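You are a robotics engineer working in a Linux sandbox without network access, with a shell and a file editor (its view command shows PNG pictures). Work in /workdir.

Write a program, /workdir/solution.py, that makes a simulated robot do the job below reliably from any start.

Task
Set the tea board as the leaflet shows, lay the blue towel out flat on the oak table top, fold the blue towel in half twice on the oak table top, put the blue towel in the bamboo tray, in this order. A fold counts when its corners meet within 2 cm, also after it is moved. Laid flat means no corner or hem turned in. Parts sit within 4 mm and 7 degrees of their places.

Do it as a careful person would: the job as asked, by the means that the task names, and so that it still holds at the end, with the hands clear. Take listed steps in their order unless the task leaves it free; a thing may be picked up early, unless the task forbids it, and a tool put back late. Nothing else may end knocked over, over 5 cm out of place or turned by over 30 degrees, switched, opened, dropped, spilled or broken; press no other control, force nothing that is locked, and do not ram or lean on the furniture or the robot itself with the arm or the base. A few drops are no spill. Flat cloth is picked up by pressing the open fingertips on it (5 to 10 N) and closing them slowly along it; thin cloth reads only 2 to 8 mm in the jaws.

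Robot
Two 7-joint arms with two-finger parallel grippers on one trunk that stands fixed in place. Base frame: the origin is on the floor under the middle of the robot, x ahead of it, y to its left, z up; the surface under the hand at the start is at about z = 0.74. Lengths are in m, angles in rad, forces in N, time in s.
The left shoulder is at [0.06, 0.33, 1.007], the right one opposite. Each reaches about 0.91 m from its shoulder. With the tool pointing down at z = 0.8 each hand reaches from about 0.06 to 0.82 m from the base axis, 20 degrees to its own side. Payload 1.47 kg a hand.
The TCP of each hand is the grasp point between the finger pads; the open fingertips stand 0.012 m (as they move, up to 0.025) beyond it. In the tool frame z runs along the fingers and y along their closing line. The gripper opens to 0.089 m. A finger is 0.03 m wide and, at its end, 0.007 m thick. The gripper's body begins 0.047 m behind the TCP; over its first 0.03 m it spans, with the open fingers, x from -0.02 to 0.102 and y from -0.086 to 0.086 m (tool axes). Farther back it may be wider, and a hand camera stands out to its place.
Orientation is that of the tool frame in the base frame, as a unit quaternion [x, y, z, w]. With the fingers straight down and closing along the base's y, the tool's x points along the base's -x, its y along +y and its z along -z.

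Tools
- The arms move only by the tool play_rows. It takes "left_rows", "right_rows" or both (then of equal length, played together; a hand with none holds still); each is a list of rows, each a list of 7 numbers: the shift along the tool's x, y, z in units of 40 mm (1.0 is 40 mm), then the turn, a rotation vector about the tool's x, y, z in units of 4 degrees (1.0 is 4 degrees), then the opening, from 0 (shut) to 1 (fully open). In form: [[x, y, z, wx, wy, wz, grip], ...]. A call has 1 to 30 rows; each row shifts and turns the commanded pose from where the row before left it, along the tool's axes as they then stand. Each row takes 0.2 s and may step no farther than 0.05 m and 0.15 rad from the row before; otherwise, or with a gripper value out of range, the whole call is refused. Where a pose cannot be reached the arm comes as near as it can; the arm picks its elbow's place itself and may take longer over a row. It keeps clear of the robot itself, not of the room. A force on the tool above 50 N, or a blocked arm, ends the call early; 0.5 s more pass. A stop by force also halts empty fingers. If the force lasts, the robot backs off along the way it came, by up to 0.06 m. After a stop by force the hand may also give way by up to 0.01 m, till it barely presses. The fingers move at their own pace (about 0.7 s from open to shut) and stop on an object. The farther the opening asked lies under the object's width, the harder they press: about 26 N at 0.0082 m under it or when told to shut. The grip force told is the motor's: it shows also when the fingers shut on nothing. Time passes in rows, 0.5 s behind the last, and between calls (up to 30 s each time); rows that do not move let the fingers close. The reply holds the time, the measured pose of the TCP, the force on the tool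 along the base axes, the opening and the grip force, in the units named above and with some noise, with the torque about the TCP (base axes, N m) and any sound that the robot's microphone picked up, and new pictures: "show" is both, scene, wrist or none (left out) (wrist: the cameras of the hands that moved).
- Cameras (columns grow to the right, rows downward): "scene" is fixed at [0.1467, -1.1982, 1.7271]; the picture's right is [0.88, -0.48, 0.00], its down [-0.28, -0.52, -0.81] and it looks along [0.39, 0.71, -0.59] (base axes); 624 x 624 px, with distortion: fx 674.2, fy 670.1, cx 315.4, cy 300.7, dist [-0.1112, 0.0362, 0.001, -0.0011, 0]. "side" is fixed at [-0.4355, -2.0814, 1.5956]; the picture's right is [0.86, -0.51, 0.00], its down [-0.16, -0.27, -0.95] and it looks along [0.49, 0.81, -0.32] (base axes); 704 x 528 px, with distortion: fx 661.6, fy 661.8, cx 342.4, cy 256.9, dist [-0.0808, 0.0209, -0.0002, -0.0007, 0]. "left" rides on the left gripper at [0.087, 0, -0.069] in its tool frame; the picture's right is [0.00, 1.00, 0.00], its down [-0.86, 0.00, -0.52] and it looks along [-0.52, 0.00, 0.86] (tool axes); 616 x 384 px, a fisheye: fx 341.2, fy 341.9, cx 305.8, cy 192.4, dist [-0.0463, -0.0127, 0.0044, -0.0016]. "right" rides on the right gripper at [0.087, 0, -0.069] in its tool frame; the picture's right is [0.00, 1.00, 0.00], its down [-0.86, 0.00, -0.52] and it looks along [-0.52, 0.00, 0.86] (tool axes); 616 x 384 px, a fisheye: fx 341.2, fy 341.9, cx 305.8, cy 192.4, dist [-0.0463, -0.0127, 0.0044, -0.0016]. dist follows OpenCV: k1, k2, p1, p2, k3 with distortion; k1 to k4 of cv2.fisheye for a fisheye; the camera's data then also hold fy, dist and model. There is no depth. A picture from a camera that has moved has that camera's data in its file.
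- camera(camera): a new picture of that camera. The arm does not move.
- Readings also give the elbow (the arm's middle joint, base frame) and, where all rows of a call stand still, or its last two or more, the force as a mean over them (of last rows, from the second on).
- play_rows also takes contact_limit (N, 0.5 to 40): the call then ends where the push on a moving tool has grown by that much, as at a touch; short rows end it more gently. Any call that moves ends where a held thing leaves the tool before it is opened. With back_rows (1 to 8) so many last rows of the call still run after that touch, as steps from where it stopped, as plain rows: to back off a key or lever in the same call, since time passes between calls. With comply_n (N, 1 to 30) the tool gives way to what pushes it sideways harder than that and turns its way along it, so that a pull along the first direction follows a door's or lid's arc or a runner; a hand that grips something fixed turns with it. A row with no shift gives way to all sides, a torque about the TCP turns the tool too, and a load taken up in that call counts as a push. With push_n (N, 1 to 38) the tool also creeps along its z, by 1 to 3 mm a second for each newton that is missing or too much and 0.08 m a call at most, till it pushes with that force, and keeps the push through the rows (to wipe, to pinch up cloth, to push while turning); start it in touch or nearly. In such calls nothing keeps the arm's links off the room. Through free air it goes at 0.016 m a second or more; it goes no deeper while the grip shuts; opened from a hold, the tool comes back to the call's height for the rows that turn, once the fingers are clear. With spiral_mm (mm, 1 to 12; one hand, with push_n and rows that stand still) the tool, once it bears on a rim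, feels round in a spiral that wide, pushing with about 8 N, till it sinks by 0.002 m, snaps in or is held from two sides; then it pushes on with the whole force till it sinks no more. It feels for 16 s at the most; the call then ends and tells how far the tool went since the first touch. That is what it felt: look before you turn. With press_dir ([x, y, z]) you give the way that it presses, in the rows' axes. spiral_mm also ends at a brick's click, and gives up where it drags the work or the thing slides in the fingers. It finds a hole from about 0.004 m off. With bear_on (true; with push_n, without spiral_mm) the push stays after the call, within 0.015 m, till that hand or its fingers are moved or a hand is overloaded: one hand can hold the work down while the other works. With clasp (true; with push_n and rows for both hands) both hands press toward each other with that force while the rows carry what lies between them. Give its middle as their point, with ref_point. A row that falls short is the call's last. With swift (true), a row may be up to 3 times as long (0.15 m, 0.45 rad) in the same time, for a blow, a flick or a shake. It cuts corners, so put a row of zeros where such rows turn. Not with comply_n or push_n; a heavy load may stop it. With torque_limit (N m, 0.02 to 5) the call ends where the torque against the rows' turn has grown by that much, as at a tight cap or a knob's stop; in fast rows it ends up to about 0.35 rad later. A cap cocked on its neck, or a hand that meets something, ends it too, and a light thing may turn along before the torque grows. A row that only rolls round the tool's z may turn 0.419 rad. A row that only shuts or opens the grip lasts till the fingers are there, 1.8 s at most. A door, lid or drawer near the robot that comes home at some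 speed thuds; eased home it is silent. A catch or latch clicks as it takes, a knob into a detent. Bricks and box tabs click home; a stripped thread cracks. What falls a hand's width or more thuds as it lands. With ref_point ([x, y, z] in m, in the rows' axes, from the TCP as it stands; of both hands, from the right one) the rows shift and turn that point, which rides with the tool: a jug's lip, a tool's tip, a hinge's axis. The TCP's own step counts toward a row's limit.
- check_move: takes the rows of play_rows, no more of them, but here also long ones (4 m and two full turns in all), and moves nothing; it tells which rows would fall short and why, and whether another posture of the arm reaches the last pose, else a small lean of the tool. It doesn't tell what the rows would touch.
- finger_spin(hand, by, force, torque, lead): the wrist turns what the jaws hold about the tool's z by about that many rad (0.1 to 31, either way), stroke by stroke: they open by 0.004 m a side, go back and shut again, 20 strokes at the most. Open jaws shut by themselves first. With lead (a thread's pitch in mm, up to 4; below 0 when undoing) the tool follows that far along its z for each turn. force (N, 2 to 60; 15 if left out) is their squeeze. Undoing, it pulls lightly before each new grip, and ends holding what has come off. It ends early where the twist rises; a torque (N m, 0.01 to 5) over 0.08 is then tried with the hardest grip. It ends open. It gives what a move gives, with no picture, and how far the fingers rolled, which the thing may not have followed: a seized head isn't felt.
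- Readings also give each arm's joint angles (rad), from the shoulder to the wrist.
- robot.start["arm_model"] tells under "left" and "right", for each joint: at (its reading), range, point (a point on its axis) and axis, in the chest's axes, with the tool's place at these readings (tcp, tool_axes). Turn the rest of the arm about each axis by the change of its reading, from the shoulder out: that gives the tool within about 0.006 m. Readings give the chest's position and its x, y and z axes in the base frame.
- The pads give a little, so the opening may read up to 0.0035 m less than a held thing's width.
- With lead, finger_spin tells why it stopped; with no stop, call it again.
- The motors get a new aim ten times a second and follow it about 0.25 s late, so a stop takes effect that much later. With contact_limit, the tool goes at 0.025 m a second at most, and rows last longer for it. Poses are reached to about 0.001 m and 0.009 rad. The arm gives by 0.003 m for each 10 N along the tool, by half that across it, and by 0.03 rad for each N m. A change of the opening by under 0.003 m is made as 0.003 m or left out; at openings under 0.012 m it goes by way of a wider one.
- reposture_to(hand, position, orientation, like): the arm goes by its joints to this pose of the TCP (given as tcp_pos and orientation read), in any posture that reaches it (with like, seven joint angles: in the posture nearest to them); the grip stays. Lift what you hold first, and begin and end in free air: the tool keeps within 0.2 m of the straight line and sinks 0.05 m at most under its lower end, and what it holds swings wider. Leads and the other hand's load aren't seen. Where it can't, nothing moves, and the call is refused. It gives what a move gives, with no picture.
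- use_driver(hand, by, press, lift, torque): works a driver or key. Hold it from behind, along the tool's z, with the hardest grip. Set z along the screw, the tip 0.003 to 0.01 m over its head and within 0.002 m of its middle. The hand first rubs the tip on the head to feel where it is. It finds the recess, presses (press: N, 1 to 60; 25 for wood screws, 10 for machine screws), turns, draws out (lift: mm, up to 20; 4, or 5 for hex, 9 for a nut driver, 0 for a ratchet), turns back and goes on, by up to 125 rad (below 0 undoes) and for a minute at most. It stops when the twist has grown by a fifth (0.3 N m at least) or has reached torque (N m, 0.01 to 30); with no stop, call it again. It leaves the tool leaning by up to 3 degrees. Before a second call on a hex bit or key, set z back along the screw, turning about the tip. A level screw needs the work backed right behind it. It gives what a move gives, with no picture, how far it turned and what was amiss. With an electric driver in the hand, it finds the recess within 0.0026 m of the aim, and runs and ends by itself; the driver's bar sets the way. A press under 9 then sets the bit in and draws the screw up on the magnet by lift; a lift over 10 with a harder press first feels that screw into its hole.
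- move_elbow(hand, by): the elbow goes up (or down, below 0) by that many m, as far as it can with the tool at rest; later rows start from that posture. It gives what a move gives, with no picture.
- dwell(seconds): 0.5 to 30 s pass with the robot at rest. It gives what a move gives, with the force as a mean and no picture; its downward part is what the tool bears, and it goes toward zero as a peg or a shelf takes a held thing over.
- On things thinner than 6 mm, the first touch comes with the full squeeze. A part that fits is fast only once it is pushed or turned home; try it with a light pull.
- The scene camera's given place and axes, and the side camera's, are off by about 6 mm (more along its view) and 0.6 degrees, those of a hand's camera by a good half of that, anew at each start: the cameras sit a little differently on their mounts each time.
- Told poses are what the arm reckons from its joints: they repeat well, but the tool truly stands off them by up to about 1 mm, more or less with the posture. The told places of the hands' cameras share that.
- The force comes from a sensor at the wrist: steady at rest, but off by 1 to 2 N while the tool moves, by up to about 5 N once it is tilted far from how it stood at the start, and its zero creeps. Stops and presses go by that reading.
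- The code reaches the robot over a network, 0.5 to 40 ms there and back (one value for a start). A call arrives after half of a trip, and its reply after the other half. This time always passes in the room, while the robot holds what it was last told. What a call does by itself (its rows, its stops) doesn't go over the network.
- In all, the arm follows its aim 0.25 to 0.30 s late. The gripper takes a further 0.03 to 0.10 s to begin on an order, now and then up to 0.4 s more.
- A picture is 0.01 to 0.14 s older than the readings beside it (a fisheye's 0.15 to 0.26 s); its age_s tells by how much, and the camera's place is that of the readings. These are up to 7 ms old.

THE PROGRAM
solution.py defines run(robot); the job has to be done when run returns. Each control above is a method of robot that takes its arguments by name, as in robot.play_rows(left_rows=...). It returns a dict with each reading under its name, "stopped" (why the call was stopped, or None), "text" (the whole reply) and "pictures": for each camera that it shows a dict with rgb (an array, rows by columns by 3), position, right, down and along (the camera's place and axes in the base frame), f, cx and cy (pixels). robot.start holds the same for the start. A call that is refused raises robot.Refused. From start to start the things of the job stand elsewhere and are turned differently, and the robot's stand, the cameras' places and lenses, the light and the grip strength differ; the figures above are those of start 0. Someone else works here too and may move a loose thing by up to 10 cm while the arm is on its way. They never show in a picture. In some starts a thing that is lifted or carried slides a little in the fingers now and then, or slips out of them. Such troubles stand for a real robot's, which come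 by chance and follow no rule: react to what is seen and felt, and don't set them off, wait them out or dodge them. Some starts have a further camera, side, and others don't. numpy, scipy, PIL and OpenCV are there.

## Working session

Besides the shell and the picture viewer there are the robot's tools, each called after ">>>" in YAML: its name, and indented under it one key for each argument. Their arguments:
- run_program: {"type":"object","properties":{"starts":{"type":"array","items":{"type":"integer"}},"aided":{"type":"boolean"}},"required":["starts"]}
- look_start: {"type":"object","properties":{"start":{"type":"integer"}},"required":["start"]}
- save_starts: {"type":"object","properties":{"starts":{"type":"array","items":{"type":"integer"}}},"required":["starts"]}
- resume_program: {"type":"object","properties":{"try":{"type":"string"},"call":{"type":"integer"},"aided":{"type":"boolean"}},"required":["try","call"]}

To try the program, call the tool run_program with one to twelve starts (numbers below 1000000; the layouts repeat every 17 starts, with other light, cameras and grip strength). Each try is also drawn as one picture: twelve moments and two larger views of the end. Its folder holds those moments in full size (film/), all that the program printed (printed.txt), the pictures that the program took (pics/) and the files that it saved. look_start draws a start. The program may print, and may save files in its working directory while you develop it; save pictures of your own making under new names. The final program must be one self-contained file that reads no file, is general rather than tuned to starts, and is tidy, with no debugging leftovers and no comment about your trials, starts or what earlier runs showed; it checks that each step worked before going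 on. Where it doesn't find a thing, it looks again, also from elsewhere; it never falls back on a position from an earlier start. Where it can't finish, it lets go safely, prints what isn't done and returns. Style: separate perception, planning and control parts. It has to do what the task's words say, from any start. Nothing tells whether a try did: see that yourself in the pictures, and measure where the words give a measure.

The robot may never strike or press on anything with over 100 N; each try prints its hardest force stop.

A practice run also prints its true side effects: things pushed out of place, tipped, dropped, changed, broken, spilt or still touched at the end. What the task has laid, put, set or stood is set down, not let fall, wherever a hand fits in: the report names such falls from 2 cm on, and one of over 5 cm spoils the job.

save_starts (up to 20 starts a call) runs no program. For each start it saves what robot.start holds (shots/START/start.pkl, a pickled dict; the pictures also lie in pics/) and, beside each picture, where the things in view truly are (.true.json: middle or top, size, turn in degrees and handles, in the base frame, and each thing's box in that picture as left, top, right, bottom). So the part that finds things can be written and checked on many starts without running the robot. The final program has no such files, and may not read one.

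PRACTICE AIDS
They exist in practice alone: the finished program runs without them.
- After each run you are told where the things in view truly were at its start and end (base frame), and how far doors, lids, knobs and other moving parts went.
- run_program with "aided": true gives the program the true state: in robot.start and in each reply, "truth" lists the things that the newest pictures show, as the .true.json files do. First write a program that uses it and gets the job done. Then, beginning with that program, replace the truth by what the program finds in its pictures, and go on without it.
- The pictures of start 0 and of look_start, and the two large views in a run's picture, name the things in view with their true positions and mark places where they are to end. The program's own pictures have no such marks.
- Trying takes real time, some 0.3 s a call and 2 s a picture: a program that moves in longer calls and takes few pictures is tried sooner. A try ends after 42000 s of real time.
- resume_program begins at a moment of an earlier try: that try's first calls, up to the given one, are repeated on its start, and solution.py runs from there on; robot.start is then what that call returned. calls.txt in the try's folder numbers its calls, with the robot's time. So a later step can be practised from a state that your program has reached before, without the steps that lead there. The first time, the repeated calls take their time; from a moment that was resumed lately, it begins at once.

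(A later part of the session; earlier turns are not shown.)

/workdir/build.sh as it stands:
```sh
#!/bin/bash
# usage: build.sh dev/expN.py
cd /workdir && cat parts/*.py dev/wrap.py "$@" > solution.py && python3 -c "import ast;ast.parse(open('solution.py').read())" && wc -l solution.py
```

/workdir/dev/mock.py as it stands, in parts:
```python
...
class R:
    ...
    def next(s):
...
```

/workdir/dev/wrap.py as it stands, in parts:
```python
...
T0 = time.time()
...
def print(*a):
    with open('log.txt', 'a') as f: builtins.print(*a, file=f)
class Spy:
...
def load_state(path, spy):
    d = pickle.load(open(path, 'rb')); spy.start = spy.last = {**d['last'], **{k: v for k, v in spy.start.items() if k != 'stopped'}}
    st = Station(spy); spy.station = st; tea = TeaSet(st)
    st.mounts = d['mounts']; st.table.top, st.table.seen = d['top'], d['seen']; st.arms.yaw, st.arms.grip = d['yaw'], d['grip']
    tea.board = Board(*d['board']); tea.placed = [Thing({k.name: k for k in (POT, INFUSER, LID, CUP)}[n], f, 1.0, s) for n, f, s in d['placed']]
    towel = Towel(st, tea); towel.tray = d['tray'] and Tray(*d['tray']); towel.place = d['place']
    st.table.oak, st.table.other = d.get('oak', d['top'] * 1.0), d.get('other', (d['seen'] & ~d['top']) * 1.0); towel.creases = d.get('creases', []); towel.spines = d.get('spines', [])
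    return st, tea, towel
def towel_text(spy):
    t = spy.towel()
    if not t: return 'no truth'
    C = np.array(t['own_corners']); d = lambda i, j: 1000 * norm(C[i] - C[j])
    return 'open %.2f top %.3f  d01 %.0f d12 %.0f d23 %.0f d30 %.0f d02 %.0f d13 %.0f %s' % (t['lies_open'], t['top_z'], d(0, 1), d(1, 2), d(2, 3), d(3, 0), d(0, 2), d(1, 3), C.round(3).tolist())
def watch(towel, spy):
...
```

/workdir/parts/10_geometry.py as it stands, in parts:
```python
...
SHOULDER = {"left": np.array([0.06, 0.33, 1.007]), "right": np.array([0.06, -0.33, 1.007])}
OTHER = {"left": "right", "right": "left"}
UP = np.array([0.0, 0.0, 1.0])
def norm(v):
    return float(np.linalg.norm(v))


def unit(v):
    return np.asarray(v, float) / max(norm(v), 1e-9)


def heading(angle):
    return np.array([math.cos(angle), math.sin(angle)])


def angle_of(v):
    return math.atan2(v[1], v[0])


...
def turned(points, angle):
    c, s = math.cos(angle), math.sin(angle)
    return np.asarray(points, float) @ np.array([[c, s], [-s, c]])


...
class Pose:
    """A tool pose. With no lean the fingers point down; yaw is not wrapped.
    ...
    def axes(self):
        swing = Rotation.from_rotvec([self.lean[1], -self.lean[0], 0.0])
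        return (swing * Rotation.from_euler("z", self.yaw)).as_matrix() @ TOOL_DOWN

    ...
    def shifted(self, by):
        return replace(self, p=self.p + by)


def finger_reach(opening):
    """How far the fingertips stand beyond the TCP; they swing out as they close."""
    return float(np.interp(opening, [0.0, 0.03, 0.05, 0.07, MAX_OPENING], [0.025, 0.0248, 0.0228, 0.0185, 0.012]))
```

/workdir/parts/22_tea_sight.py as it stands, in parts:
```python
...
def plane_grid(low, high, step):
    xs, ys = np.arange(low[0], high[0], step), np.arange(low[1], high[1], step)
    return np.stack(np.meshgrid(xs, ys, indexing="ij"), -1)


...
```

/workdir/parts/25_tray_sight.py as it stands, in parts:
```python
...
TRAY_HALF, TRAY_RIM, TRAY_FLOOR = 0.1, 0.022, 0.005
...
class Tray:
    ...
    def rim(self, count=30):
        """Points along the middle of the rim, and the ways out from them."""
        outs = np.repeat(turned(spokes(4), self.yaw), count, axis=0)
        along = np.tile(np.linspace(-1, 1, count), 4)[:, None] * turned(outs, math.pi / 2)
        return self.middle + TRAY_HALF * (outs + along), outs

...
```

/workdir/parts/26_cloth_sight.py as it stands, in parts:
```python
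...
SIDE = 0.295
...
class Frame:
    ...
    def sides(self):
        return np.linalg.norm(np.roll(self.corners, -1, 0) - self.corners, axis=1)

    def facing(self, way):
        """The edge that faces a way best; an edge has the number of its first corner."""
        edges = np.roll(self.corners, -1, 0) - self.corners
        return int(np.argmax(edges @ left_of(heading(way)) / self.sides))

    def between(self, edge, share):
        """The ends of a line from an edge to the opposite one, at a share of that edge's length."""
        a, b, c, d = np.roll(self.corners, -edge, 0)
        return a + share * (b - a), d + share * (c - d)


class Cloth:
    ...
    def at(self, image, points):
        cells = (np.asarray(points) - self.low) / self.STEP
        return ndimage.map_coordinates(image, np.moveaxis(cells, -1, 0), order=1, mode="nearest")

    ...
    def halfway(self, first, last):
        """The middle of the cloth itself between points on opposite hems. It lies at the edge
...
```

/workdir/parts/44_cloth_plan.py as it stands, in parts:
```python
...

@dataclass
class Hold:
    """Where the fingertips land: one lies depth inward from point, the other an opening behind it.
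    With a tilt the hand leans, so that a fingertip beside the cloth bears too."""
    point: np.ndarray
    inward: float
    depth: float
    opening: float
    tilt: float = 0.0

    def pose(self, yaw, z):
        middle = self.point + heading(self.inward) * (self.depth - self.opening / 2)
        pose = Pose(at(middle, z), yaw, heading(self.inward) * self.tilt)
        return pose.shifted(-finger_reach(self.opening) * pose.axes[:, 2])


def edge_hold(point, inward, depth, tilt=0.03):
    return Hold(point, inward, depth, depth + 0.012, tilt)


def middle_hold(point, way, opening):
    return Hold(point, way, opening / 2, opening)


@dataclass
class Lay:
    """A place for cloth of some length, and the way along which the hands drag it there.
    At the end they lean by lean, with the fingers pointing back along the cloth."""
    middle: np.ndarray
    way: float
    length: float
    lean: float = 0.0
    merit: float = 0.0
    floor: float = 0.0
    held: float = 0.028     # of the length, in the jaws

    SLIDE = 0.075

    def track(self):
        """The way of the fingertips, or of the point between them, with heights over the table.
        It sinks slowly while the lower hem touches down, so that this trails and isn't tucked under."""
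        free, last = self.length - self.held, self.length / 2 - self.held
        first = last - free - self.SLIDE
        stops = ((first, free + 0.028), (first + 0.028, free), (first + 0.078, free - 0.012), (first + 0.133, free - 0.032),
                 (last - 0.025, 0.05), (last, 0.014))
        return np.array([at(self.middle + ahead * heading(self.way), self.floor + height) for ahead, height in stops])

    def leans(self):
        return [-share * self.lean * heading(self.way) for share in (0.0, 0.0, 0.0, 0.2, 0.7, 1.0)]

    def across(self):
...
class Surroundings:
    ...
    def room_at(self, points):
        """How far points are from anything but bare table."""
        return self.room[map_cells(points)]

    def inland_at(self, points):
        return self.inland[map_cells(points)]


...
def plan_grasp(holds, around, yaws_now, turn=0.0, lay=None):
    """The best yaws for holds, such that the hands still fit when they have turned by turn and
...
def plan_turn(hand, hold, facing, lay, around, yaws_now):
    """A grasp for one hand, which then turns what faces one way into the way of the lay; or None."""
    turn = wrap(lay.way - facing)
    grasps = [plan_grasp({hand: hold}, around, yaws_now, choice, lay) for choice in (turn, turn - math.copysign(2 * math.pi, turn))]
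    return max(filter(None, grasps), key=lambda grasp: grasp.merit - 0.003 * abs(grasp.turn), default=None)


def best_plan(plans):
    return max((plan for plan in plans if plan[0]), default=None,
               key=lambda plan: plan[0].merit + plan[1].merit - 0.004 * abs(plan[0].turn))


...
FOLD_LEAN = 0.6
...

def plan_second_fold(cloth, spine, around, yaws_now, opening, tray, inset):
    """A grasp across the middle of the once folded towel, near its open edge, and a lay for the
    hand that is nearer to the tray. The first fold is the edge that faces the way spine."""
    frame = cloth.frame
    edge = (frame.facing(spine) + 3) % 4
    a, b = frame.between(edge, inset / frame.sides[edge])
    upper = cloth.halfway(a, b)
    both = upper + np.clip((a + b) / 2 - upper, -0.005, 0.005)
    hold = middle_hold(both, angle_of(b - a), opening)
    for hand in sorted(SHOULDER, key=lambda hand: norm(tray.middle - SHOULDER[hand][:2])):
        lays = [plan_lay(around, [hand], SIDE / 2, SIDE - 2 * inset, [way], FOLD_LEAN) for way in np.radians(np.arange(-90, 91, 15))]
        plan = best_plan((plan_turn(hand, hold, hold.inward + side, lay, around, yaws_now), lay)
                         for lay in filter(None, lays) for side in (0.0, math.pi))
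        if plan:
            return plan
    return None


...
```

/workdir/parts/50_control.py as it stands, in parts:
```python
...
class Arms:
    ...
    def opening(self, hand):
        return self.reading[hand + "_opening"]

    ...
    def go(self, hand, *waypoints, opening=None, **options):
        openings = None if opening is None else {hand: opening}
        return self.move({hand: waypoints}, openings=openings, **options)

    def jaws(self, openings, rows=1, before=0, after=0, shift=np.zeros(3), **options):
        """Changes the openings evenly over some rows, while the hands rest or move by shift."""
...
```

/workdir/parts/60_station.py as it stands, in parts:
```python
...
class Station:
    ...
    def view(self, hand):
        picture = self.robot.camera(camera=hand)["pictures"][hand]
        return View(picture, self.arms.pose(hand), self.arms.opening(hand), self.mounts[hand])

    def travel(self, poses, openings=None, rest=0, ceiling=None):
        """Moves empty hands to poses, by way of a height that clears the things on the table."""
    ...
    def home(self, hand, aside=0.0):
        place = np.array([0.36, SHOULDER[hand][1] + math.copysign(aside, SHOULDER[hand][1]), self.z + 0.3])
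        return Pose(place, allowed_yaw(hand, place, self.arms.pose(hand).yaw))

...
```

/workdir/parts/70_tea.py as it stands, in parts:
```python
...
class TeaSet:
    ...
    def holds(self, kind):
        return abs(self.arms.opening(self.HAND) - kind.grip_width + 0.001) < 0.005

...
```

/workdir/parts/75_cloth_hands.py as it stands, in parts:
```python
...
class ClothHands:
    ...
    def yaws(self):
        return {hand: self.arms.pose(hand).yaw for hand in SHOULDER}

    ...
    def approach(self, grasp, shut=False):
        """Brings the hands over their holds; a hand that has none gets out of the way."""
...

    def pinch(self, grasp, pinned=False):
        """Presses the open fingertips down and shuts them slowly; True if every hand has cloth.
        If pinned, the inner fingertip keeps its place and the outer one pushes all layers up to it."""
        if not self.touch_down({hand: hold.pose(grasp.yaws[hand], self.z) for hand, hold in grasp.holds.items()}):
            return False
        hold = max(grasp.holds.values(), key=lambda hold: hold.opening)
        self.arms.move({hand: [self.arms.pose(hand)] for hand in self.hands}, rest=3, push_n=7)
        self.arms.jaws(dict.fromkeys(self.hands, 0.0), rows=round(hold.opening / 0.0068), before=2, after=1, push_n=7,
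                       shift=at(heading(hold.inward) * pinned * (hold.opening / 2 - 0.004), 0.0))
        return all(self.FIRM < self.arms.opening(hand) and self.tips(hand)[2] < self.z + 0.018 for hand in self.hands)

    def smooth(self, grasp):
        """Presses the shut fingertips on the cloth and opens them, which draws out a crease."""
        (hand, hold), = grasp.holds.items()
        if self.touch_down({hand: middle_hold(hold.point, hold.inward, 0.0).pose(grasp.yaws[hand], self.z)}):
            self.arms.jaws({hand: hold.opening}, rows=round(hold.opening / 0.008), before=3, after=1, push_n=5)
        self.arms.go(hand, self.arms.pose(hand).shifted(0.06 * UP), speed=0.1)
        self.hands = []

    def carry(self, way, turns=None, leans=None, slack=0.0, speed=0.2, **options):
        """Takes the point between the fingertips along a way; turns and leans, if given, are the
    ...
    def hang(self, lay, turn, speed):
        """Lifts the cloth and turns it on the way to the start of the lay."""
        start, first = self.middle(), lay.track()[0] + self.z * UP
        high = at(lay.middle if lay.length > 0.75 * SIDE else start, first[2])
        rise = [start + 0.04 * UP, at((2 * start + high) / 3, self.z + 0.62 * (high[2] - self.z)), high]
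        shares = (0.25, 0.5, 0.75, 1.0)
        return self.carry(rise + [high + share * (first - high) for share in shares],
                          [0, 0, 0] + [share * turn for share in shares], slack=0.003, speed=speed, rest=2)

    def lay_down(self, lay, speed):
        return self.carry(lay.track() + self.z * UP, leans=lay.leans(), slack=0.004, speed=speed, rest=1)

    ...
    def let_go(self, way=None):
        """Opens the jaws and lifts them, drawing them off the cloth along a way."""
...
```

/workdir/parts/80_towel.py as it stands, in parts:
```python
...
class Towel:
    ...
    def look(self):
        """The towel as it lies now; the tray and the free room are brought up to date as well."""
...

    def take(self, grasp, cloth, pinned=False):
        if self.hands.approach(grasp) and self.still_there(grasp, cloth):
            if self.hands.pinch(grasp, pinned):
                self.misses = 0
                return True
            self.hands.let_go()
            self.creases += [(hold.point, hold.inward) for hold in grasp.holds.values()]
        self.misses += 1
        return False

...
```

```bash
cd /workdir; cat dev/wrap.py dev/exp13.py dev/exp15.py dev/exp16.py; cat dev/snaps.sh dev/mock.py
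```

```text
import os, time, json, pickle, glob as _glob, traceback, builtins
T0 = time.time()
START = int(os.getcwd().split('start')[-1].split('_')[0]) if 'start' in os.getcwd() else -1
np.set_printoptions(suppress=True, precision=4, linewidth=200)
def print(*a):
    with open('log.txt', 'a') as f: builtins.print(*a, file=f)
class Spy:
    def __init__(s, robot):
        s.r = robot; s.start = robot.start; s.Refused = robot.Refused; s.n = 0; s.last = robot.start; s.truth = robot.start.get('truth'); s.station = None; s.cloth = False
    def __getattr__(s, name):
        def call(**kw):
            s.n += 1
            r = getattr(s.r, name)(**kw)
            if r.get('truth'): s.truth = r['truth']
            who = [f.name for f in traceback.extract_stack()[:-1] if f.name not in ('call', 'play', 'move', 'go', '<module>', 'run', '<listcomp>')][-3:]
            if name == 'camera' and kw['camera'] in ('scene', 'side'):
                pass
            elif name == 'camera':
                f = sorted(_glob.glob('pics/*.png'))[-1]
                h = kw['camera']
                json.dump({'opening': s.last.get(h + '_opening'), 'tcp': s.last.get(h + '_tcp_pos'), 'quat': s.last.get(h + '_orientation'), 'truth': r.get('truth'), 'who': who, 'call': s.n,
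                           'mount': list(s.station.mounts[h]) if s.station and h in s.station.mounts else None, 'z': s.station.z if s.station else 0.74}, open(f[:-4] + '.meta', 'w'))
                with open('trace.txt', 'a') as o: o.write('%d camera %s %s\n' % (s.n, f, '/'.join(who)))
            elif 'time' in r:
                s.last = r
                line = '%d t=%.1f real=%.0f %s %s' % (s.n, r['time'], time.time() - T0, '/'.join(who), (r['stopped'] or '')[:110])
                for h in ('left', 'right'):
                    if h + '_rows' in kw or kw.get('hand') == h:
                        line += ' | %s %s F%s op%.4f M%s ff%.0f q %s' % (h[0], r[h + '_tcp_pos'], r[h + '_force'], r[h + '_opening'], r[h + '_moment'], r[h + '_finger_force'], ' '.join('%.1f' % q for q in r[h + '_joint angles']))
                extra = [l for l in r['text'].split('\n') if not l.startswith(('left_', 'right_', 'chest', 'time', 'left joints', 'right joints', 'stopped'))]
                if extra and name != 'move_elbow': line += ' !! ' + ' '.join(extra)[:200]
                t = s.towel()
                if t and s.cloth: line += '\n        towel %s open %.2f top %.3f' % (t['own_corners'], t['lies_open'], t['top_z'])
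                with open('trace.txt', 'a') as o: o.write(line + '\n')
            return r
        return call
    def towel(s):
        for t in s.truth or []:
            if 'towel' in t['name']: return t
def tea_errors(truth):
    get = lambda n: [t for t in truth if t['name'] == n]
    if not get('tea board'): return 'no board'
    b = get('tea board')[0]; B = Board(at(b['centre'][:2], 0.74), math.radians(b['yaw'])); out = []
    for n in ('clay teapot', 'tea infuser', 'teapot lid'):
        for t in get(n): out.append('%s %.1f z%.3f t%s' % (n[-3:], 1000 * norm(np.array(t['centre'][:2]) - B.point(POT_SEAT)[:2]), t['foot_top_z'][0], t['tilt']) + (' yaw%d' % np.degrees(wrap(math.radians(t['yaw'] - b['yaw']))) if 'clay' in n else ''))
    for t in get('tea cup'): out.append('cup %.1f z%.3f t%s' % (1000 * min(norm(np.array(t['centre'][:2]) - B.point(s)[:2]) for s in CUP_SEATS), t['foot_top_z'][0], t['tilt']))
    return ' | '.join(out)
def save_state(towel, spy):
    st, tea = towel.station, towel.tea
    os.makedirs('state', exist_ok=True)
    pickle.dump({'mounts': st.mounts, 'top': st.table.top, 'seen': st.table.seen, 'oak': st.table.oak, 'other': st.table.other, 'creases': towel.creases, 'spines': towel.spines, 'yaw': dict(st.arms.yaw), 'grip': dict(st.arms.grip), 'board': (tea.board.middle, tea.board.yaw),
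                 'placed': [(t.kind.name, t.foot, t.spout) for t in tea.placed], 'tray': towel.tray and (towel.tray.middle, towel.tray.yaw), 'place': towel.place,
                 'last': {k: v for k, v in spy.last.items() if k not in ('pictures', 'truth')}}, open('state/%d.pkl' % spy.n, 'wb'))
def load_state(path, spy):
    d = pickle.load(open(path, 'rb')); spy.start = spy.last = {**d['last'], **{k: v for k, v in spy.start.items() if k != 'stopped'}}
    st = Station(spy); spy.station = st; tea = TeaSet(st)
    st.mounts = d['mounts']; st.table.top, st.table.seen = d['top'], d['seen']; st.arms.yaw, st.arms.grip = d['yaw'], d['grip']
    tea.board = Board(*d['board']); tea.placed = [Thing({k.name: k for k in (POT, INFUSER, LID, CUP)}[n], f, 1.0, s) for n, f, s in d['placed']]
    towel = Towel(st, tea); towel.tray = d['tray'] and Tray(*d['tray']); towel.place = d['place']
    st.table.oak, st.table.other = d.get('oak', d['top'] * 1.0), d.get('other', (d['seen'] & ~d['top']) * 1.0); towel.creases = d.get('creases', []); towel.spines = d.get('spines', [])
    return st, tea, towel
def towel_text(spy):
    t = spy.towel()
    if not t: return 'no truth'
    C = np.array(t['own_corners']); d = lambda i, j: 1000 * norm(C[i] - C[j])
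    return 'open %.2f top %.3f  d01 %.0f d12 %.0f d23 %.0f d30 %.0f d02 %.0f d13 %.0f %s' % (t['lies_open'], t['top_z'], d(0, 1), d(1, 2), d(2, 3), d(3, 0), d(0, 2), d(1, 3), C.round(3).tolist())
def watch(towel, spy):
    look, take, H = towel.look, towel.take, towel.hands
    def looked():
        c = look(); save_state(towel, spy); F = c.frame
        print('LOOK call %d t %.0f real %.0f area %.2f whole %d open %d flat %d %s |' % (spy.n, spy.last['time'], time.time() - T0, c.area / SIDE ** 2, c.whole, c.is_open(), c.is_flat(),
              'sides %s gaps %s rag %.0f' % (np.round(F.sides * 1000).astype(int), np.round(F.gaps * 1000).astype(int), F.ragged * 1000) if F else ''), towel_text(spy))
        return c
    def taken(grasp, cloth, *a):
        ok = take(grasp, cloth, *a)
        print('  TAKE', ok, 'turn %.2f merit %.3f' % (grasp.turn, grasp.merit), {h: (k.point.round(3).tolist(), round(math.degrees(k.inward)), round(float(grasp.yaws[h]), 2), towel.arms.opening(h)) for h, k in grasp.holds.items()})
        return ok
    def logged(obj, name, text):
        f = getattr(obj, name)
        def g(*a, **kw):
            r = f(*a, **kw); print('   ', name, r, text(*a)); return r
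        setattr(obj, name, g)
    towel.look, towel.take = looked, taken
    logged(H, 'smooth', lambda g: '%s %s' % ({h: (k.point.round(3).tolist(), round(math.degrees(k.inward))) for h, k in g.holds.items()}, towel_text(spy)))
    logged(H, 'hang', lambda lay, *a: 'lay %s way %d merit %.3f %s' % (lay.middle.round(3), math.degrees(lay.way), lay.merit, towel_text(spy)))
    logged(H, 'lay_down', lambda *a: towel_text(spy))
    logged(H, 'pinch', lambda *a: '')
    logged(towel, 'still_there', lambda *a: '')
def finish(towel, spy, cloth, first=0, last=3):
    if first == 0: towel.spines = []
    for name, step, size in (('FOLD1', towel.first_fold, (SIDE, SIDE / 2)), ('FOLD2', towel.second_fold, (SIDE / 2, SIDE / 2)), ('STOWED', towel.stow, (SIDE / 2, SIDE / 2)))[first:last]:
        ok, cloth = towel.advance(cloth, step, name == 'STOWED')
        print(name, ok, 'call', spy.n, 'misfit %.1f' % (1000 * cloth.misfit(*size)), towel_text(spy))
        if not ok or not cloth.frame: break
    return cloth
def run(robot):
    spy = Spy(robot); st = Station(spy); spy.station = st
    tea = TeaSet(st)
    try:
        if 'mock' in os.getcwd(): MOCK_TEA(tea)
        else: tea.run()
        print('RESULT', tea_errors(spy.truth), 'real', time.time() - T0)
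        spy.cloth = True
        towel = Towel(st, tea); watch(towel, spy)
        look = towel.look
        def limited():
            if time.time() - T0 > 5400: raise Unfinished('time')
            return look()
        towel.look = limited
        cloth = towel.look()
        for rnd in range(2 if 'mock' in os.getcwd() else 4):
            k = START // 17 + rnd
            towel.OPENINGS = [0.06, [0.07, 0.06][k // 2 % 2], [0.045, 0.045, 0.045, 0.035][k % 4]]
            towel.INSET = [0.045, 0.035, 0.045][k % 3]
            towel.EDGES = [lambda s: [s[-1] + math.pi], lambda s: [s[-1]], lambda s: [s[0] + math.pi], lambda s: [s[-1] + math.pi]][k % 4]
            print('VARIANT', towel.OPENINGS, towel.INSET, ['E2', 'spine2', 'E1', 'E2'][k % 4])
            cloth = finish(towel, spy, towel.spread(cloth, rnd > 0))
            if time.time() - T0 > 4400: break
    except Exception as e:
        print(traceback.format_exc() if not isinstance(e, Unfinished) else ''); print('FAILED', repr(e))
    print('real', time.time() - T0)
RUN = int(os.getcwd().split('/')[-1].split('_')[0]) if os.getcwd().split('/')[-1][:3].isdigit() else 0
def snap(st, hand, tag):
    st.view(hand); print('   SNAP', tag, sorted(_glob.glob('pics/*.png'))[-1], st.arms.opening(hand), towel_text(st.robot))
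def spread_of(spy):
    C = np.array(spy.towel()['own_corners']); return np.linalg.norm(C[:, None] - C, axis=-1).max()
def scoop_pose(place, inward, yaw, lean, opening):
    pose = Pose(place, yaw, heading(inward) * lean)
    c = at(heading(inward) * math.cos(lean), math.sin(lean))
    return pose.shifted(opening / 2 * c - finger_reach(opening) * pose.axes[:, 2])
def hold_for(cloth, from_spine, opening):
    frame = cloth.frame; edge = (frame.facing(0.0) + 3) % 4
    a, b = frame.between(edge, 1 - from_spine / frame.sides[edge])
    return middle_hold(cloth.halfway(a, b), angle_of(b - a), opening)
def trial(towel, spy, cloth, mode, places, openings, end_lean=0.0, end_height=0.012, lean=0.6):
    st, H, A, z = towel.station, towel.hands, towel.arms, towel.z
    grasp, lay = plan_second_fold(cloth, 0.0, towel.around, H.yaws(), 0.06, towel.tray, 0.07)
    hand = 'left'; lay.held, lay.lean = openings[-1] / 2 - 0.004, end_lean
    holds = [hold_for(cloth, p, o) for p, o in zip(places, openings)]
    yaw_of = lambda hold, near: near + wrap(hold.inward + math.pi / 2 - near, math.pi)
    if mode == 'two':
        grasp = Grasp({'right': holds[0], 'left': holds[1]}, {'right': yaw_of(holds[0], -math.pi), 'left': yaw_of(holds[1], 0.0)}, 0.0, 0.0)
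        poses = {h: k.pose(grasp.yaws[h], z).shifted(0.07 * UP) for h, k in grasp.holds.items()}
        st.travel({'left': poses['left'].shifted([0, 0.14, 0.05]), 'right': poses['right'].shifted([0, -0.14, 0.05])}, {h: k.opening for h, k in grasp.holds.items()}, ceiling=0.15)
        print('approach', A.move({h: [p] for h, p in poses.items()}, speed=0.15, rest=1))
        H.pinch(grasp); snap(st, 'right', 'pinched')
    else:
        grasp = Grasp({hand: holds[0]}, {hand: yaw_of(holds[0], math.pi)}, grasp.turn, 0.0)
        H.approach(grasp); H.pinch(grasp)
        if mode.startswith('pre'):
            snap(st, hand, 'pre')
            A.jaws({hand: 0.025}, rows=2, shift=0.004 * UP); A.go(hand, A.pose(hand).shifted(0.04 * UP), speed=0.1)
            grasp = Grasp({hand: holds[1]}, grasp.yaws, grasp.turn, 0.0); pose = holds[1].pose(grasp.yaws[hand], z)
            A.go(hand, pose.shifted(0.045 * UP), opening=holds[1].opening, speed=0.1, rest=2); snap(st, hand, 'over')
            if mode == 'prehover':
                A.go(hand, pose.shifted(0.007 * UP), speed=0.05); A.jaws({hand: 0.0}, rows=6, after=2)
            else: H.pinch(grasp)
    snap(st, hand, 'pinched')
    H.hang(lay, grasp.turn, 0.11); snap(st, hand, 'hung')
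    if spread_of(spy) > 0.07: return
    track = lay.track(); track[-1, 2] = end_height
    H.carry(track + z * UP, leans=lay.leans(), speed=0.11, rest=1); snap(st, hand, 'laid')
    base, yaw = H.middle(), A.pose(hand).yaw
    A.jaws(dict.fromkeys(H.hands, 0.04), rows=2, after=1)
    A.move({h: [A.pose(h).shifted(0.06 * UP)] for h in H.hands}, speed=0.1, rest=1)
    if mode == 'two': st.travel({'right': st.home('right', 0.1)})
    snap(st, hand, 'released')
    if spread_of(spy) > 0.03: return
    inward, out = lay.way + math.pi, heading(lay.way)
    mid = base[:2] + (0 if mode == 'two' else np.array([places[-1] - 0.074, 0.0]))
    low = z + 0.007 * math.sin(lean) + 0.0015
    w = 0.05
    P = lambda ahead, up, o=w: scoop_pose(at(mid + ahead * out, low + up), inward, yaw, lean, o)
    A.go(hand, P(0.04, 0.05), P(0.04, 0.012), speed=0.1, opening=w); snap(st, hand, 'over')
    A.go(hand, P(0.04, 0.0), P(0.004, 0.0), speed=0.025, contact_limit=8); snap(st, hand, 'under')
    A.jaws({hand: 0.0}, rows=6, after=2, shift=P(0.004, 0.0, 0.004).p - P(0.004, 0.0).p); snap(st, hand, 'shut')
    H.hands = [hand]
    tray = towel.tray
    way = min(tray.yaw + np.arange(-2, 6) * math.pi / 2, key=lambda a: abs(a - lay.way))
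    lay2 = Lay(tray.middle, way, SIDE / 2, 0.45, floor=TRAY_FLOOR + 0.003, held=lay.held)
    H.hang(lay2, wrap(way - lay.way), 0.11); snap(st, hand, 'hung2')
    H.lay_down(lay2, 0.11)
    H.let_go(way); snap(st, hand, 'done')
VARIANTS = [('prehover', [0.018, 0.08], [0.062, 0.05]), ('prehover', [0.03, 0.085], [0.062, 0.05])]
def run(robot):
    spy = Spy(robot)
    st, tea, towel = load_state('/workdir/runs/019_start167/state/62.pkl', spy); spy.cloth = True; watch(towel, spy)
    try:
        v = VARIANTS[(RUN - 25) % len(VARIANTS)]; print('VARIANT', v)
        trial(towel, spy, towel.look(), *v)
    except Exception as e:
        print(traceback.format_exc()); builtins.print('FAILED', repr(e))
    print('real', time.time() - T0)
RUN = int(os.getcwd().split('/')[-1].split('_')[0]) if os.getcwd().split('/')[-1][:3].isdigit() else 0
def snap(st, hand, tag):
    st.view(hand); print('   SNAP', tag, sorted(_glob.glob('pics/*.png'))[-1], st.arms.opening(hand), towel_text(st.robot))
def spread_of(spy):
    C = np.array(spy.towel()['own_corners']); return np.linalg.norm(C[:, None] - C, axis=-1).max()
def hold_for(cloth, from_spine, opening):
    frame = cloth.frame; edge = (frame.facing(0.0) + 3) % 4
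    a, b = frame.between(edge, 1 - from_spine / frame.sides[edge])
    return middle_hold(cloth.halfway(a, b), angle_of(b - a), opening)
def trial(towel, spy, cloth, place, hover, slope, depth, tilt):
    st, H, A, z = towel.station, towel.hands, towel.arms, towel.z
    grasp, lay = plan_second_fold(cloth, 0.0, towel.around, H.yaws(), 0.06, towel.tray, 0.06)
    hand = 'left'; lay.held = 0.026 - hover
    holds = [hold_for(cloth, 0.018, 0.062), hold_for(cloth, place, 0.05)]
    yaw_of = lambda hold, near: near + wrap(hold.inward + math.pi / 2 - near, math.pi)
    grasp = Grasp({hand: holds[0]}, {hand: yaw_of(holds[0], math.pi)}, grasp.turn, 0.0)
    H.approach(grasp); H.pinch(grasp)
    A.jaws({hand: 0.025}, rows=2, shift=0.004 * UP); A.go(hand, A.pose(hand).shifted(0.04 * UP), speed=0.1)
    pose = holds[1].pose(grasp.yaws[hand], z)
    A.go(hand, pose.shifted(0.045 * UP), opening=holds[1].opening, speed=0.1, rest=2)
    A.go(hand, pose.shifted(hover * UP), speed=0.05); A.jaws({hand: 0.0}, rows=6, after=2)
    snap(st, hand, 'pinched')
    H.hang(lay, grasp.turn, 0.11)
    dip = np.array([-slope, 0.0]); track = lay.track() + z * UP
    H.carry([track[0] + 0.3 * slope * 0.15 * UP], leans=[dip], speed=0.11); snap(st, hand, 'hung')
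    shares = (1, 1, 1, 1, 0.5, 0)
    H.carry([p + 0.02 * slope * s * UP for p, s in zip(track, shares)], leans=[l + s * dip for l, s in zip(lay.leans(), shares)], speed=0.11, rest=1); snap(st, hand, 'laid')
    H.let_go(lay.way); snap(st, hand, 'released')
    towel.place = lay.middle; cloth = towel.look()
    grasp, lay2 = plan_stow(cloth, [lay.way], towel.around, H.yaws(), depth, towel.tray, tilt)
    H.approach(grasp); snap(st, hand, 'over'); print('pinch', H.pinch(grasp, True)); snap(st, hand, 'shut')
    H.hang(lay2, grasp.turn, 0.11); snap(st, hand, 'hung2')
    H.lay_down(lay2, 0.11); snap(st, hand, 'laid2')
    H.let_go(lay2.way); snap(st, hand, 'done')
VARIANTS = [(0.088, 0.009, 0.25, 0.047, 0.02)]
def run(robot):
    spy = Spy(robot)
    st, tea, towel = load_state('/workdir/runs/019_start167/state/62.pkl', spy); spy.cloth = True; watch(towel, spy)
    try:
        v = VARIANTS[(RUN - 26) % len(VARIANTS)]; print('VARIANT', v)
        trial(towel, spy, towel.look(), *v)
    except Exception as e:
        print(traceback.format_exc()); builtins.print('FAILED', repr(e))
    print('real', time.time() - T0)
#!/bin/bash
# usage: snaps.sh RUNDIR... ; montage of SNAP pictures
cd /workdir; F=""
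for r in "$@"; do echo "== $r"; grep -E "VARIANT|FAILED|Error|approach" runs/$r/log.txt; grep SNAP runs/$r/log.txt | sed -E 's/pics\///; s/ +SNAP //; s/0\.([0-9]{3})([],])/\1\2/g' | cut -c1-200; F="$F $(grep SNAP runs/$r/log.txt | awk -v r=$r '{print "runs/"r"/"$3}')"; done
python3 dev/mont.py ${COLS:-4} ${W:-462} ${H:-288} $F
"""Kinematic stand-in for the robot with a drawn table; catches Python errors. usage: mock.py START [state]"""
import sys, os, pickle, json, shutil, numpy as np, cv2
from scipy.spatial.transform import Rotation
S = int(sys.argv[1]); d = f'/tmp/mock_start{S}'; shutil.rmtree(d, ignore_errors=True); os.makedirs(d + '/pics'); os.chdir(d)
G = {}; exec(compile(open('/workdir/solution.py').read(), 'solution.py', 'exec'), G)
sys.path.insert(0, '/workdir/dev')
import glob
truth = []
for f in glob.glob(f'/workdir/shots/{S}/pics/*.true.json'):
    for t in json.load(open(f))['things']:
        if not any(o['name'] == t['name'] and o.get('centre') == t.get('centre') for o in truth): truth.append(t)
tw = [t for t in truth if t['name'] == 'blue towel'][0]; cx, cy, _ = [t for t in truth if t['name'] == 'oak table top'][0]['top']
SHAPES = [[(0, .18), (-.1, -.05), (0, -.18), (.03, 0)], [(0, .18), (-.1, -.05), (0, -.18), (.1, -.05)], [(-.146, .146), (-.146, -.146), (.146, -.146), (.146, .146)]]
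class R:
    class Refused(Exception): pass
    def __init__(s):
        s.start = pickle.load(open(f'/workdir/shots/{S}/start.pkl', 'rb')); s.start['truth'] = truth; s.r = dict(s.start); s.n = 0; s.stage = -1; s.shut = False; s.next()
        s.r['stopped'] = None; s.r['text'] = ''
    def next(s):
        s.stage += 1; m = np.array([cx - .15, cy + .09])
        sq = np.array(SHAPES[2])
        if s.stage == 0: s.poly = m + np.array([(0, .12), (-.08, 0.04), (-.06, -.03), (0, -.08), (.06, -.03), (.08, .04)]); C = [m, m, m, s.poly[0]]
        elif s.stage == 1: s.poly = m + np.array([(0.0, .18), (-.1, -.08), (0, -.18), (.1, -.08)]) @ np.array([[.8, -.6], [.6, .8]]); C = [m, s.poly[2], m, s.poly[0]]
        elif s.stage == 2: s.poly = m + sq * [0.7, 1]; C = [s.poly[0], s.poly[1], m, m]
        elif s.stage == 3: s.poly = m + sq; C = s.poly
        elif s.stage == 4: s.poly = m + sq * [.5, 1] + [.02, 0]; C = m + sq[[0, 1, 1, 0]]
        else: s.poly = m + sq * .5 + [0, .04]; C = m + sq[[0] * 4]
        tw['own_corners'] = [[*p, 0.741] for p in np.array(C).tolist()]; tw['lies_open'] = 1.0 if s.stage == 3 else 0.5
    def play_rows(s, left_rows=None, right_rows=None, **k):
        s.r = dict(s.r)
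        assert not (left_rows and right_rows) or len(left_rows) == len(right_rows)
        was = s.shut
        for h, rows in (('left', left_rows), ('right', right_rows)):
            if not rows: continue
            assert 1 <= len(rows) <= 30
            p = np.array(s.r[h + '_tcp_pos']); M = Rotation.from_quat(s.r[h + '_orientation'])
            for r in rows:
                assert np.linalg.norm(r[:3]) * .04 <= .0501 and np.radians(np.linalg.norm(r[3:6]) * 4) <= .1501 and 0 <= r[6] <= 1, r
                p = p + M.apply(np.array(r[:3]) * .04); M = M * Rotation.from_rotvec(np.radians(np.array(r[3:6]) * 4))
                assert p[2] > 0.755, p
            s.r[h + '_tcp_pos'] = np.round(p, 4).tolist(); s.r[h + '_orientation'] = M.as_quat().tolist(); s.r[h + '_opening'] = max(0.002, rows[-1][6] * .089); s.r[h + '_elbow'] = (G['SHOULDER'][h] + [0, 0, .3]).tolist()
            s.shut = rows[-1][6] == 0 and (s.shut or 'push_n' in k)
            st = G['arm_stretch'](h, G['Pose'].from_axes(p, M.as_matrix(), 0))
            if st > 0.64: print('STRETCH', h, p, st)
        if was and not s.shut: s.next()
        s.r['time'] += 0.5 + 0.2 * len(left_rows or right_rows)
        return s.r
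    def reposture_to(s, hand, position, orientation, like=None):
        s.r = dict(s.r); s.r[hand + '_tcp_pos'] = position; s.r[hand + '_orientation'] = orientation; return s.r
    def move_elbow(s, **k): return s.r
    def dwell(s, **k): return s.r
    def check_move(s, **k): return {'text': 'every row is in reach'}
    def camera(s, camera):
        pic = dict(s.start['pictures'][camera]); pic['rgb'] = np.full((384, 616, 3), (180, 140, 90), np.uint8)
        v = G['View'](pic, G['Pose'].from_axes(s.r[camera + '_tcp_pos'], Rotation.from_quat(s.r[camera + '_orientation']).as_matrix(), 0), 0.089, np.zeros(6))
        pts = np.vstack([np.linspace(a, b, 20) for a, b in zip(s.poly, np.roll(s.poly, -1, 0))])
        cv2.fillPoly(pic['rgb'], [np.round(v.project(G['at'](pts, .742))).astype(np.int32)], (50, 75, 130))
        s.n += 1; cv2.imwrite('pics/%03d_%s.png' % (s.n, camera), pic['rgb'][..., ::-1])
        return {'pictures': {camera: pic}, 'truth': truth}
def mock_tea(tea):
    b = [t for t in truth if t['name'] == 'tea board'][0]
    tea.board = B = G['Board'](G['at'](b['centre'][:2], 0.74), np.radians(b['yaw']))
    tea.placed = [G['Thing'](G['POT'], B.point(G['POT_SEAT']), 1, B.yaw + np.pi / 2)] + [G['Thing'](G['CUP'], B.point(c)) for c in G['CUP_SEATS']]
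    M = G['MAP_GRID']; tea.station.table.top = (abs(M[..., 0] - cx) < .32) & (abs(M[..., 1] - cy) < .505)
    T = tea.station.table; T.add = lambda *a: None; T.top &= ~((M[..., 0] > cx + .12) & (M[..., 1] < cy)); T.seen[:] = True; T.oak, T.other = T.top * 1.0, ~T.top * 1.0
G['MOCK_TEA'] = mock_tea
G['find_tray'] = lambda *a: G['Tray'](np.array([cx - .185, cy + .35]), 0.0, 1.0)
G['fit_tray'] = lambda *a: G['Tray'](np.array([cx - .185, cy + .35]), 0.0, 1.0)
G['run'](R()); print(''.join(l[:170].split('open 0.')[0].split('open 1.')[0].rstrip() + '\n' for l in open('log.txt') if len(sys.argv) < 3 or l.startswith(('Trace', '  File', 'FOLD', 'STOW')) or 'Error' in l or (' hang' in l and 'lay' in l)))
```

```bash
cd /workdir; python3 - <<'E'
import re
p='parts/44_cloth_plan.py'; s=open(p).read()
s=s.replace('''    At the end they lean by lean, with the fingers pointing back along the cloth."""
    middle: np.ndarray
    way: float
    length: float
    lean: float = 0.0
    merit: float = 0.0
    floor: float = 0.0
    held: float = 0.028     # of the length, in the jaws
''','''    At the end they lean by lean, with the fingers pointing back along the cloth. At first they
    lean by slant, so that one end of the lower hem touches down before the other."""
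    middle: np.ndarray
    way: float
    length: float
    lean: float = 0.0
    merit: float = 0.0
    held: float = 0.028     # of the length, in the jaws
    slant: np.ndarray = field(default_factory=lambda: np.zeros(2))
''')
s=s.replace('''        return np.array([at(self.middle + ahead * heading(self.way), self.floor + height) for ahead, height in stops])

    def leans(self):
        return [-share * self.lean * heading(self.way) for share in (0.0, 0.0, 0.0, 0.2, 0.7, 1.0)]
''','''        return np.array([at(self.middle + ahead * heading(self.way), height + 0.03 * share * norm(self.slant))
                         for (ahead, height), share in zip(stops, self.SLANTS)])

    def leans(self):
        return [slant * self.slant - share * self.lean * heading(self.way) for share, slant in zip(self.LEANS, self.SLANTS)]
''')
s=s.replace('''    SLIDE = 0.075
''','''    SLIDE = 0.075
    LEANS = (0.0, 0.0, 0.0, 0.2, 0.7, 1.0)
    SLANTS = (1.0, 1.0, 1.0, 1.0, 0.5, 0.0)
''')
i=s.index('def plan_second_fold')
s=s[:i]+'''@dataclass
class Wall:
    """A side of the tray: the middle of its outer foot, and the way from there into the tray.
    The folded towel's spine is rested on it, so that a finger gets under all four layers."""
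    foot: np.ndarray
    way: float

    SHORT = 0.05            # how far before the wall the fold is laid flat
    HELD = 0.021            # how much of the spine is in the jaws
    SCOOP_LEAN, SCOOP_OPENING = 0.7, 0.06

    def places(self, *stops):
        """Places by how far they are past the wall and over the table."""
        return np.array([at(self.foot + past * heading(self.way), height) for past, height in stops])

    def lean(self, angle):
        return -angle * heading(self.way)

    def lay(self, slant=np.zeros(2)):
        return Lay(self.foot - (self.SHORT + SIDE / 4) * heading(self.way), self.way, SIDE / 2, FOLD_LEAN, 0.0, self.HELD, slant)

    def way_onto(self):
        """The fingertips' way from the end of the lay onto the rim."""
        return self.places((-0.03, TRAY_RIM + 0.014), (0.0, TRAY_RIM + 0.014), (0.005, TRAY_RIM + 0.008))

    def way_in(self):
        """The fingertips' way from the rim to where the towel lies in the middle of the tray."""
        end = TRAY_HALF + 0.005 + SIDE / 4 - self.HELD
        return self.places((0.02, 0.05), (end - 0.025, 0.05), (end, TRAY_FLOOR + 0.016))

    def scoop_pose(self, tip, yaw, opening):
        """The leaning hand with the inner edge of its lower fingertip at a place."""
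        pose = Pose(tip, yaw, self.lean(self.SCOOP_LEAN))
        across = at(-heading(self.way) * math.cos(self.SCOOP_LEAN), math.sin(self.SCOOP_LEAN))
        return pose.shifted(opening / 2 * across - finger_reach(opening) * pose.axes[:, 2])

    def way_under(self):
        """The lower fingertip's way down into the tray, under the spine and up with it."""
        return self.places((0.065, 0.07), (0.052, 0.022), (0.05, 0.013), (0.022, 0.013), (0.012, 0.02), (0.005, 0.029))


def tray_walls(tray):
    return [Wall(tray.middle - (TRAY_HALF + 0.0025) * heading(way), way) for way in tray.yaw + np.arange(4) * math.pi / 2]


def wall_merit(wall, hand, around):
    """Zero if there is room to lay the towel before a wall, and the arm reaches all the way."""
    lay = wall.lay()
    shape = turned(plane_grid((-SIDE / 4 - 0.03, -SIDE / 4), (SIDE / 4, SIDE / 4 + 0.001), SIDE / 12).reshape(-1, 2), wall.way)
    room = min(around.room_at(lay.middle + shape).min() - 0.008, around.room_at(lay.track()[1]) + 0.02,
               around.inland_at(lay.track()[0]) - 0.03)
    reaches = [norm(place[:2] + swing * heading(wall.way) - SHOULDER[hand][:2])
               for place, swing in ((lay.track()[0], 0.0), (wall.foot, 0.16), (wall.way_in()[-1], 0.13))]
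    return 4 * min(room, 0.0) + min(0.0, 0.68 - max(reaches)) + min(0.0, min(reaches) - 0.27)


def plan_second_fold(cloth, spine, around, yaws_now, tray, holds, slant):
    """Two grasps for one hand across the middle of the once folded towel, a lay and the wall that
    it leads to; or None. The first fold is the edge that faces the way spine. There both layers
    must rise together, so the first grasp raises a ridge from there, and the second one takes it."""
    frame = cloth.frame
    edge = (frame.facing(spine) + 3) % 4
    lines = [frame.between(edge, 1 - inset / frame.sides[edge]) for inset, _ in holds]
    ridge, hold = (middle_hold(cloth.halfway(a, b), angle_of(b - a), opening) for (a, b), (_, opening) in zip(lines, holds))
    plans = []
    for wall, hand, side in itertools.product(tray_walls(tray), SHOULDER, (0.0, math.pi)):
        merit = wall_merit(wall, hand, around)
        grasp = merit > -0.15 and plan_turn(hand, hold, hold.inward + side, wall.lay(), around, yaws_now)
        first = grasp and plan_grasp({hand: ridge}, around, grasp.yaws)
        if first:
            lay = wall.lay(slant * turned(unit(hold.point - ridge.point), grasp.turn))
            plans.append((grasp, replace(lay, merit=merit + first.merit), first, wall))
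    return best_plan(plans)
'''
open(p,'w').write(s)

p='parts/75_cloth_hands.py'; s=open(p).read()
s=s.replace('''    def pinch(self, grasp, pinned=False):
        """Presses the open fingertips down and shuts them slowly; True if every hand has cloth.
        If pinned, the inner fingertip keeps its place and the outer one pushes all layers up to it."""
''','''    def pinch(self, grasp):
        """Presses the open fingertips down and shuts them slowly; True if every hand has cloth."""
''')
s=s.replace('''before=2, after=1, push_n=7,
                       shift=at(heading(hold.inward) * pinned * (hold.opening / 2 - 0.004), 0.0))
''','''before=2, after=1, push_n=7)
''')
s=s.replace('''    def smooth(self, grasp):''','''    def shift_grip(self, grasp, height):
        """Lets go of a pinched ridge, which stays standing, and takes it at another place, with
        the fingertips at some height over the table."""
        (hand, hold), = grasp.holds.items()
        pose = hold.pose(grasp.yaws[hand], self.z)
        self.arms.jaws({hand: 0.025}, rows=2, shift=0.004 * UP)
        self.arms.go(hand, self.arms.pose(hand).shifted(0.04 * UP), speed=0.1)
        if not height:
            return self.arms.go(hand, pose.shifted(0.045 * UP), opening=hold.opening, speed=0.1, rest=1) and self.pinch(grasp)
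        return (self.arms.go(hand, pose.shifted(0.045 * UP), opening=hold.opening, speed=0.1, rest=1)
                and self.arms.go(hand, pose.shifted(height * UP), speed=0.05)
                and self.arms.jaws({hand: 0.0}, rows=6, after=2) and self.arms.opening(hand) > self.FIRM)

    def scoop(self, hand, wall):
        """Slips the lower finger under the spine that rests on a wall, and shuts the upper one on it."""
        self.hands, yaw = [hand], self.arms.pose(hand).yaw
        way = wall.way_under() + self.z * UP
        poses = [wall.scoop_pose(tip, yaw, wall.SCOOP_OPENING) for tip in way]
        return (self.arms.go(hand, poses[1], speed=0.08) and self.arms.go(hand, *poses[2:], speed=0.025, contact_limit=6)
                and self.arms.jaws({hand: 0.0}, rows=7, after=2, shift=wall.scoop_pose(way[-1], yaw, 0.004).p - poses[-1].p)
                and self.arms.opening(hand) > self.FIRM)

    def smooth(self, grasp):''')
s=s.replace('''        return self.carry(rise + [high + share * (first - high) for share in shares],
                          [0, 0, 0] + [share * turn for share in shares], slack=0.003, speed=speed, rest=2)
''','''        return self.carry(rise + [high + share * (first - high) for share in shares],
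                          [0, 0, 0] + [share * turn for share in shares], [(0, 0)] * 6 + [lay.slant],
                          slack=0.003, speed=speed, rest=2)
''')
open(p,'w').write(s)
p='parts/80_towel.py'; s=open(p).read()
s=s.replace('def take(self, grasp, cloth, pinned=False):','def take(self, grasp, cloth):').replace('self.hands.pinch(grasp, pinned)','self.hands.pinch(grasp)')
open(p,'w').write(s)
E
cat > dev/exp17.py <<'E'
RUN = int(os.getcwd().split('/')[-1].split('_')[0]) if os.getcwd().split('/')[-1][:3].isdigit() else 0
def snap(st, hand, tag):
    st.view(hand); print('   SNAP', tag, sorted(_glob.glob('pics/*.png'))[-1], st.arms.opening(hand), towel_text(st.robot))
def spread_of(spy):
    C = np.array(spy.towel()['own_corners']); return np.linalg.norm(C[:, None] - C, axis=-1).max()
def trial(towel, spy, cloth, holds, hover, slant):
    st, H, A, z = towel.station, towel.hands, towel.arms, towel.z
    grasp, lay, first, wall = plan_second_fold(cloth, 0.0, towel.around, H.yaws(), towel.tray, holds, slant)
    hand = next(iter(grasp.holds)); print('PLAN', hand, grasp.yaws, grasp.turn, lay, wall)
    H.approach(first); H.pinch(first)
    print('shift', H.shift_grip(grasp, hover)); snap(st, hand, 'pinched')
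    H.hang(lay, grasp.turn, 0.11); snap(st, hand, 'hung')
    H.lay_down(lay, 0.11); snap(st, hand, 'laid')
    H.carry(wall.way_onto() + z * UP, leans=[wall.lean(FOLD_LEAN)] * 3, speed=0.08, rest=1); snap(st, hand, 'onrim')
    yaw = A.pose(hand).yaw
    H.let_go(lay.way); snap(st, hand, 'released')
    towel.place = wall.foot - 0.05 * heading(wall.way); cloth = towel.look(); snap(st, 'right', 'look')
    over = wall.scoop_pose(wall.way_under()[0] + z * UP, yaw, wall.SCOOP_OPENING)
    st.travel({hand: over, OTHER[hand]: st.home(OTHER[hand], H.ASIDE)}, {hand: wall.SCOOP_OPENING}, rest=1, ceiling=0.15); snap(st, hand, 'over')
    print('scoop', H.scoop(hand, wall)); snap(st, hand, 'shut')
    H.carry(wall.way_in() + z * UP, leans=[wall.lean(a) for a in (0.7, 0.6, 0.5)], speed=0.08, rest=1); snap(st, hand, 'in')
    H.let_go(lay.way); snap(st, hand, 'done')
    towel.place = towel.tray.middle; cloth = towel.look(); snap(st, 'right', 'look')
VARIANTS = [([(0.018, 0.062), (0.075, 0.05)], 0.006, 0.2)]
def run(robot):
    spy = Spy(robot)
    st, tea, towel = load_state('/workdir/runs/019_start167/state/62.pkl', spy); spy.cloth = True; watch(towel, spy)
    try:
        v = VARIANTS[(RUN - 27) % len(VARIANTS)]; print('VARIANT', v)
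        trial(towel, spy, towel.look(), *v)
    except Exception as e:
        print(traceback.format_exc()); builtins.print('FAILED', repr(e))
    print('real', time.time() - T0)
E
sed -i 's/^        if s.stage == 0: s.poly/        if os.environ.get("STAGE") and s.stage == 0: s.stage = int(os.environ["STAGE"])\n        if s.stage == 0: s.poly/' dev/mock.py
./build.sh dev/exp17.py; STAGE=4 python3 dev/mock.py 14 2>&1 | tail -30
```

```text
2244 solution.py
VARIANT ([(0.018, 0.062), (0.075, 0.05)], 0.006, 0.2)
LOOK call 2 t 5 real 0 area 0.50 whole 1 open 0 flat 0 sides [294 147 294 147] gaps [1 1 1 1] rag 1 |
PLAN left {'left': np.float64(3.1417622205892375)} 0.0002716209312740858 Lay(middle=array([0.3806, 0.1337]), way=np.float64(1.571237514725615), length=0.1475, lean=0.6, m
    pinch True
shift True
   SNAP pinched pics/002_left.png 0.002
    hang True lay [0.381 0.134] way 90 merit 0.030
   SNAP hung pics/003_left.png 0.002
    lay_down True
   SNAP laid pics/004_left.png 0.002
   SNAP onrim pics/005_left.png 0.002
   SNAP released pics/006_left.png 0.03
LOOK call 24 t 40 real 1 area 0.25 whole 1 open 0 flat 0 sides [147 148 147 149] gaps [2 1 1 1] rag 2 |
   SNAP look pics/008_right.png 0.089
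   SNAP over pics/009_left.png 0.06
scoop True
   SNAP shut pics/010_left.png 0.002
   SNAP in pics/011_left.png 0.002
   SNAP done pics/012_left.png 0.03
LOOK call 40 t 62 real 2 area 0.25 whole 1 open 0 flat 0 sides [147 147 147 148] gaps [2 1 2 1] rag 1 |
   SNAP look pics/015_right.png 0.089
real 1.5370285511016846
```

>>> resume_program:
  try: "019_start167"
  call: 200
  aided: true

```text
start 167: the program ran to its end; ended at 418 s after 39 calls; force stops 0; side effects: none; picture: runs/027_start167/film.png
truly, at the start (base frame, m): tea board middle [0.543, -0.286, 0.748], turned -97.0 degrees; clay teapot middle [0.347, -0.382, 0.772], turned -90.0 degrees; tea infuser middle [0.476, -0.091, 0.759], turned 125.0 degrees; teapot lid middle [0.388, -0.274, 0.756], turned -62.0 degrees; tea cup middle [0.343, -0.135, 0.76], turned 107.0 degrees; tea cup middle [0.357, -0.026, 0.76], turned 153.0 degrees; tea cup middle [0.3, -0.286, 0.76], turned -10.0 degrees; tea cup middle [0.381, -0.467, 0.76], turned 6.0 degrees; blue towel middle [0.49, 0.079, 0.757], its own corners [[0.514, 0.137, 0.749], [0.532, 0.014, 0.741], [0.373, 0.009, 0.741], [0.468, 0.205, 0.741]], 31% lying open; oak table top top [0.565, 0.01, 0.74], turned -90.0 degrees; cloth tray top [0.38, 0.36, 0.745], turned -90.0 degrees; bamboo tray middle [0.38, 0.36, 0.751], turned -90.0 degrees; tea set leaflet middle [0.762, -0.204, 0.873], turned -88.0 degrees
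truly, at the end (base frame, m): tea board middle [0.543, -0.286, 0.748], turned -97.0 degrees; clay teapot middle [0.551, -0.219, 0.784], turned -97.0 degrees; tea infuser middle [0.552, -0.219, 0.799], turned 125.0 degrees; teapot lid middle [0.552, -0.219, 0.827], turned -62.0 degrees; tea cup middle [0.505, -0.304, 0.772], turned 107.0 degrees; tea cup middle [0.498, -0.371, 0.772], turned 153.0 degrees; tea cup middle [0.568, -0.377, 0.772], turned -17.0 degrees; tea cup middle [0.577, -0.312, 0.772], turned 6.0 degrees; blue towel middle [0.377, 0.351, 0.749], its own corners [[0.307, 0.279, 0.758], [0.321, 0.278, 0.753], [0.316, 0.277, 0.754], [0.302, 0.287, 0.746]], 28% lying open; oak table top top [0.565, 0.01, 0.74], turned -90.0 degrees; cloth tray top [0.38, 0.361, 0.745], turned -90.0 degrees; bamboo tray middle [0.38, 0.361, 0.751], turned -90.0 degrees
```

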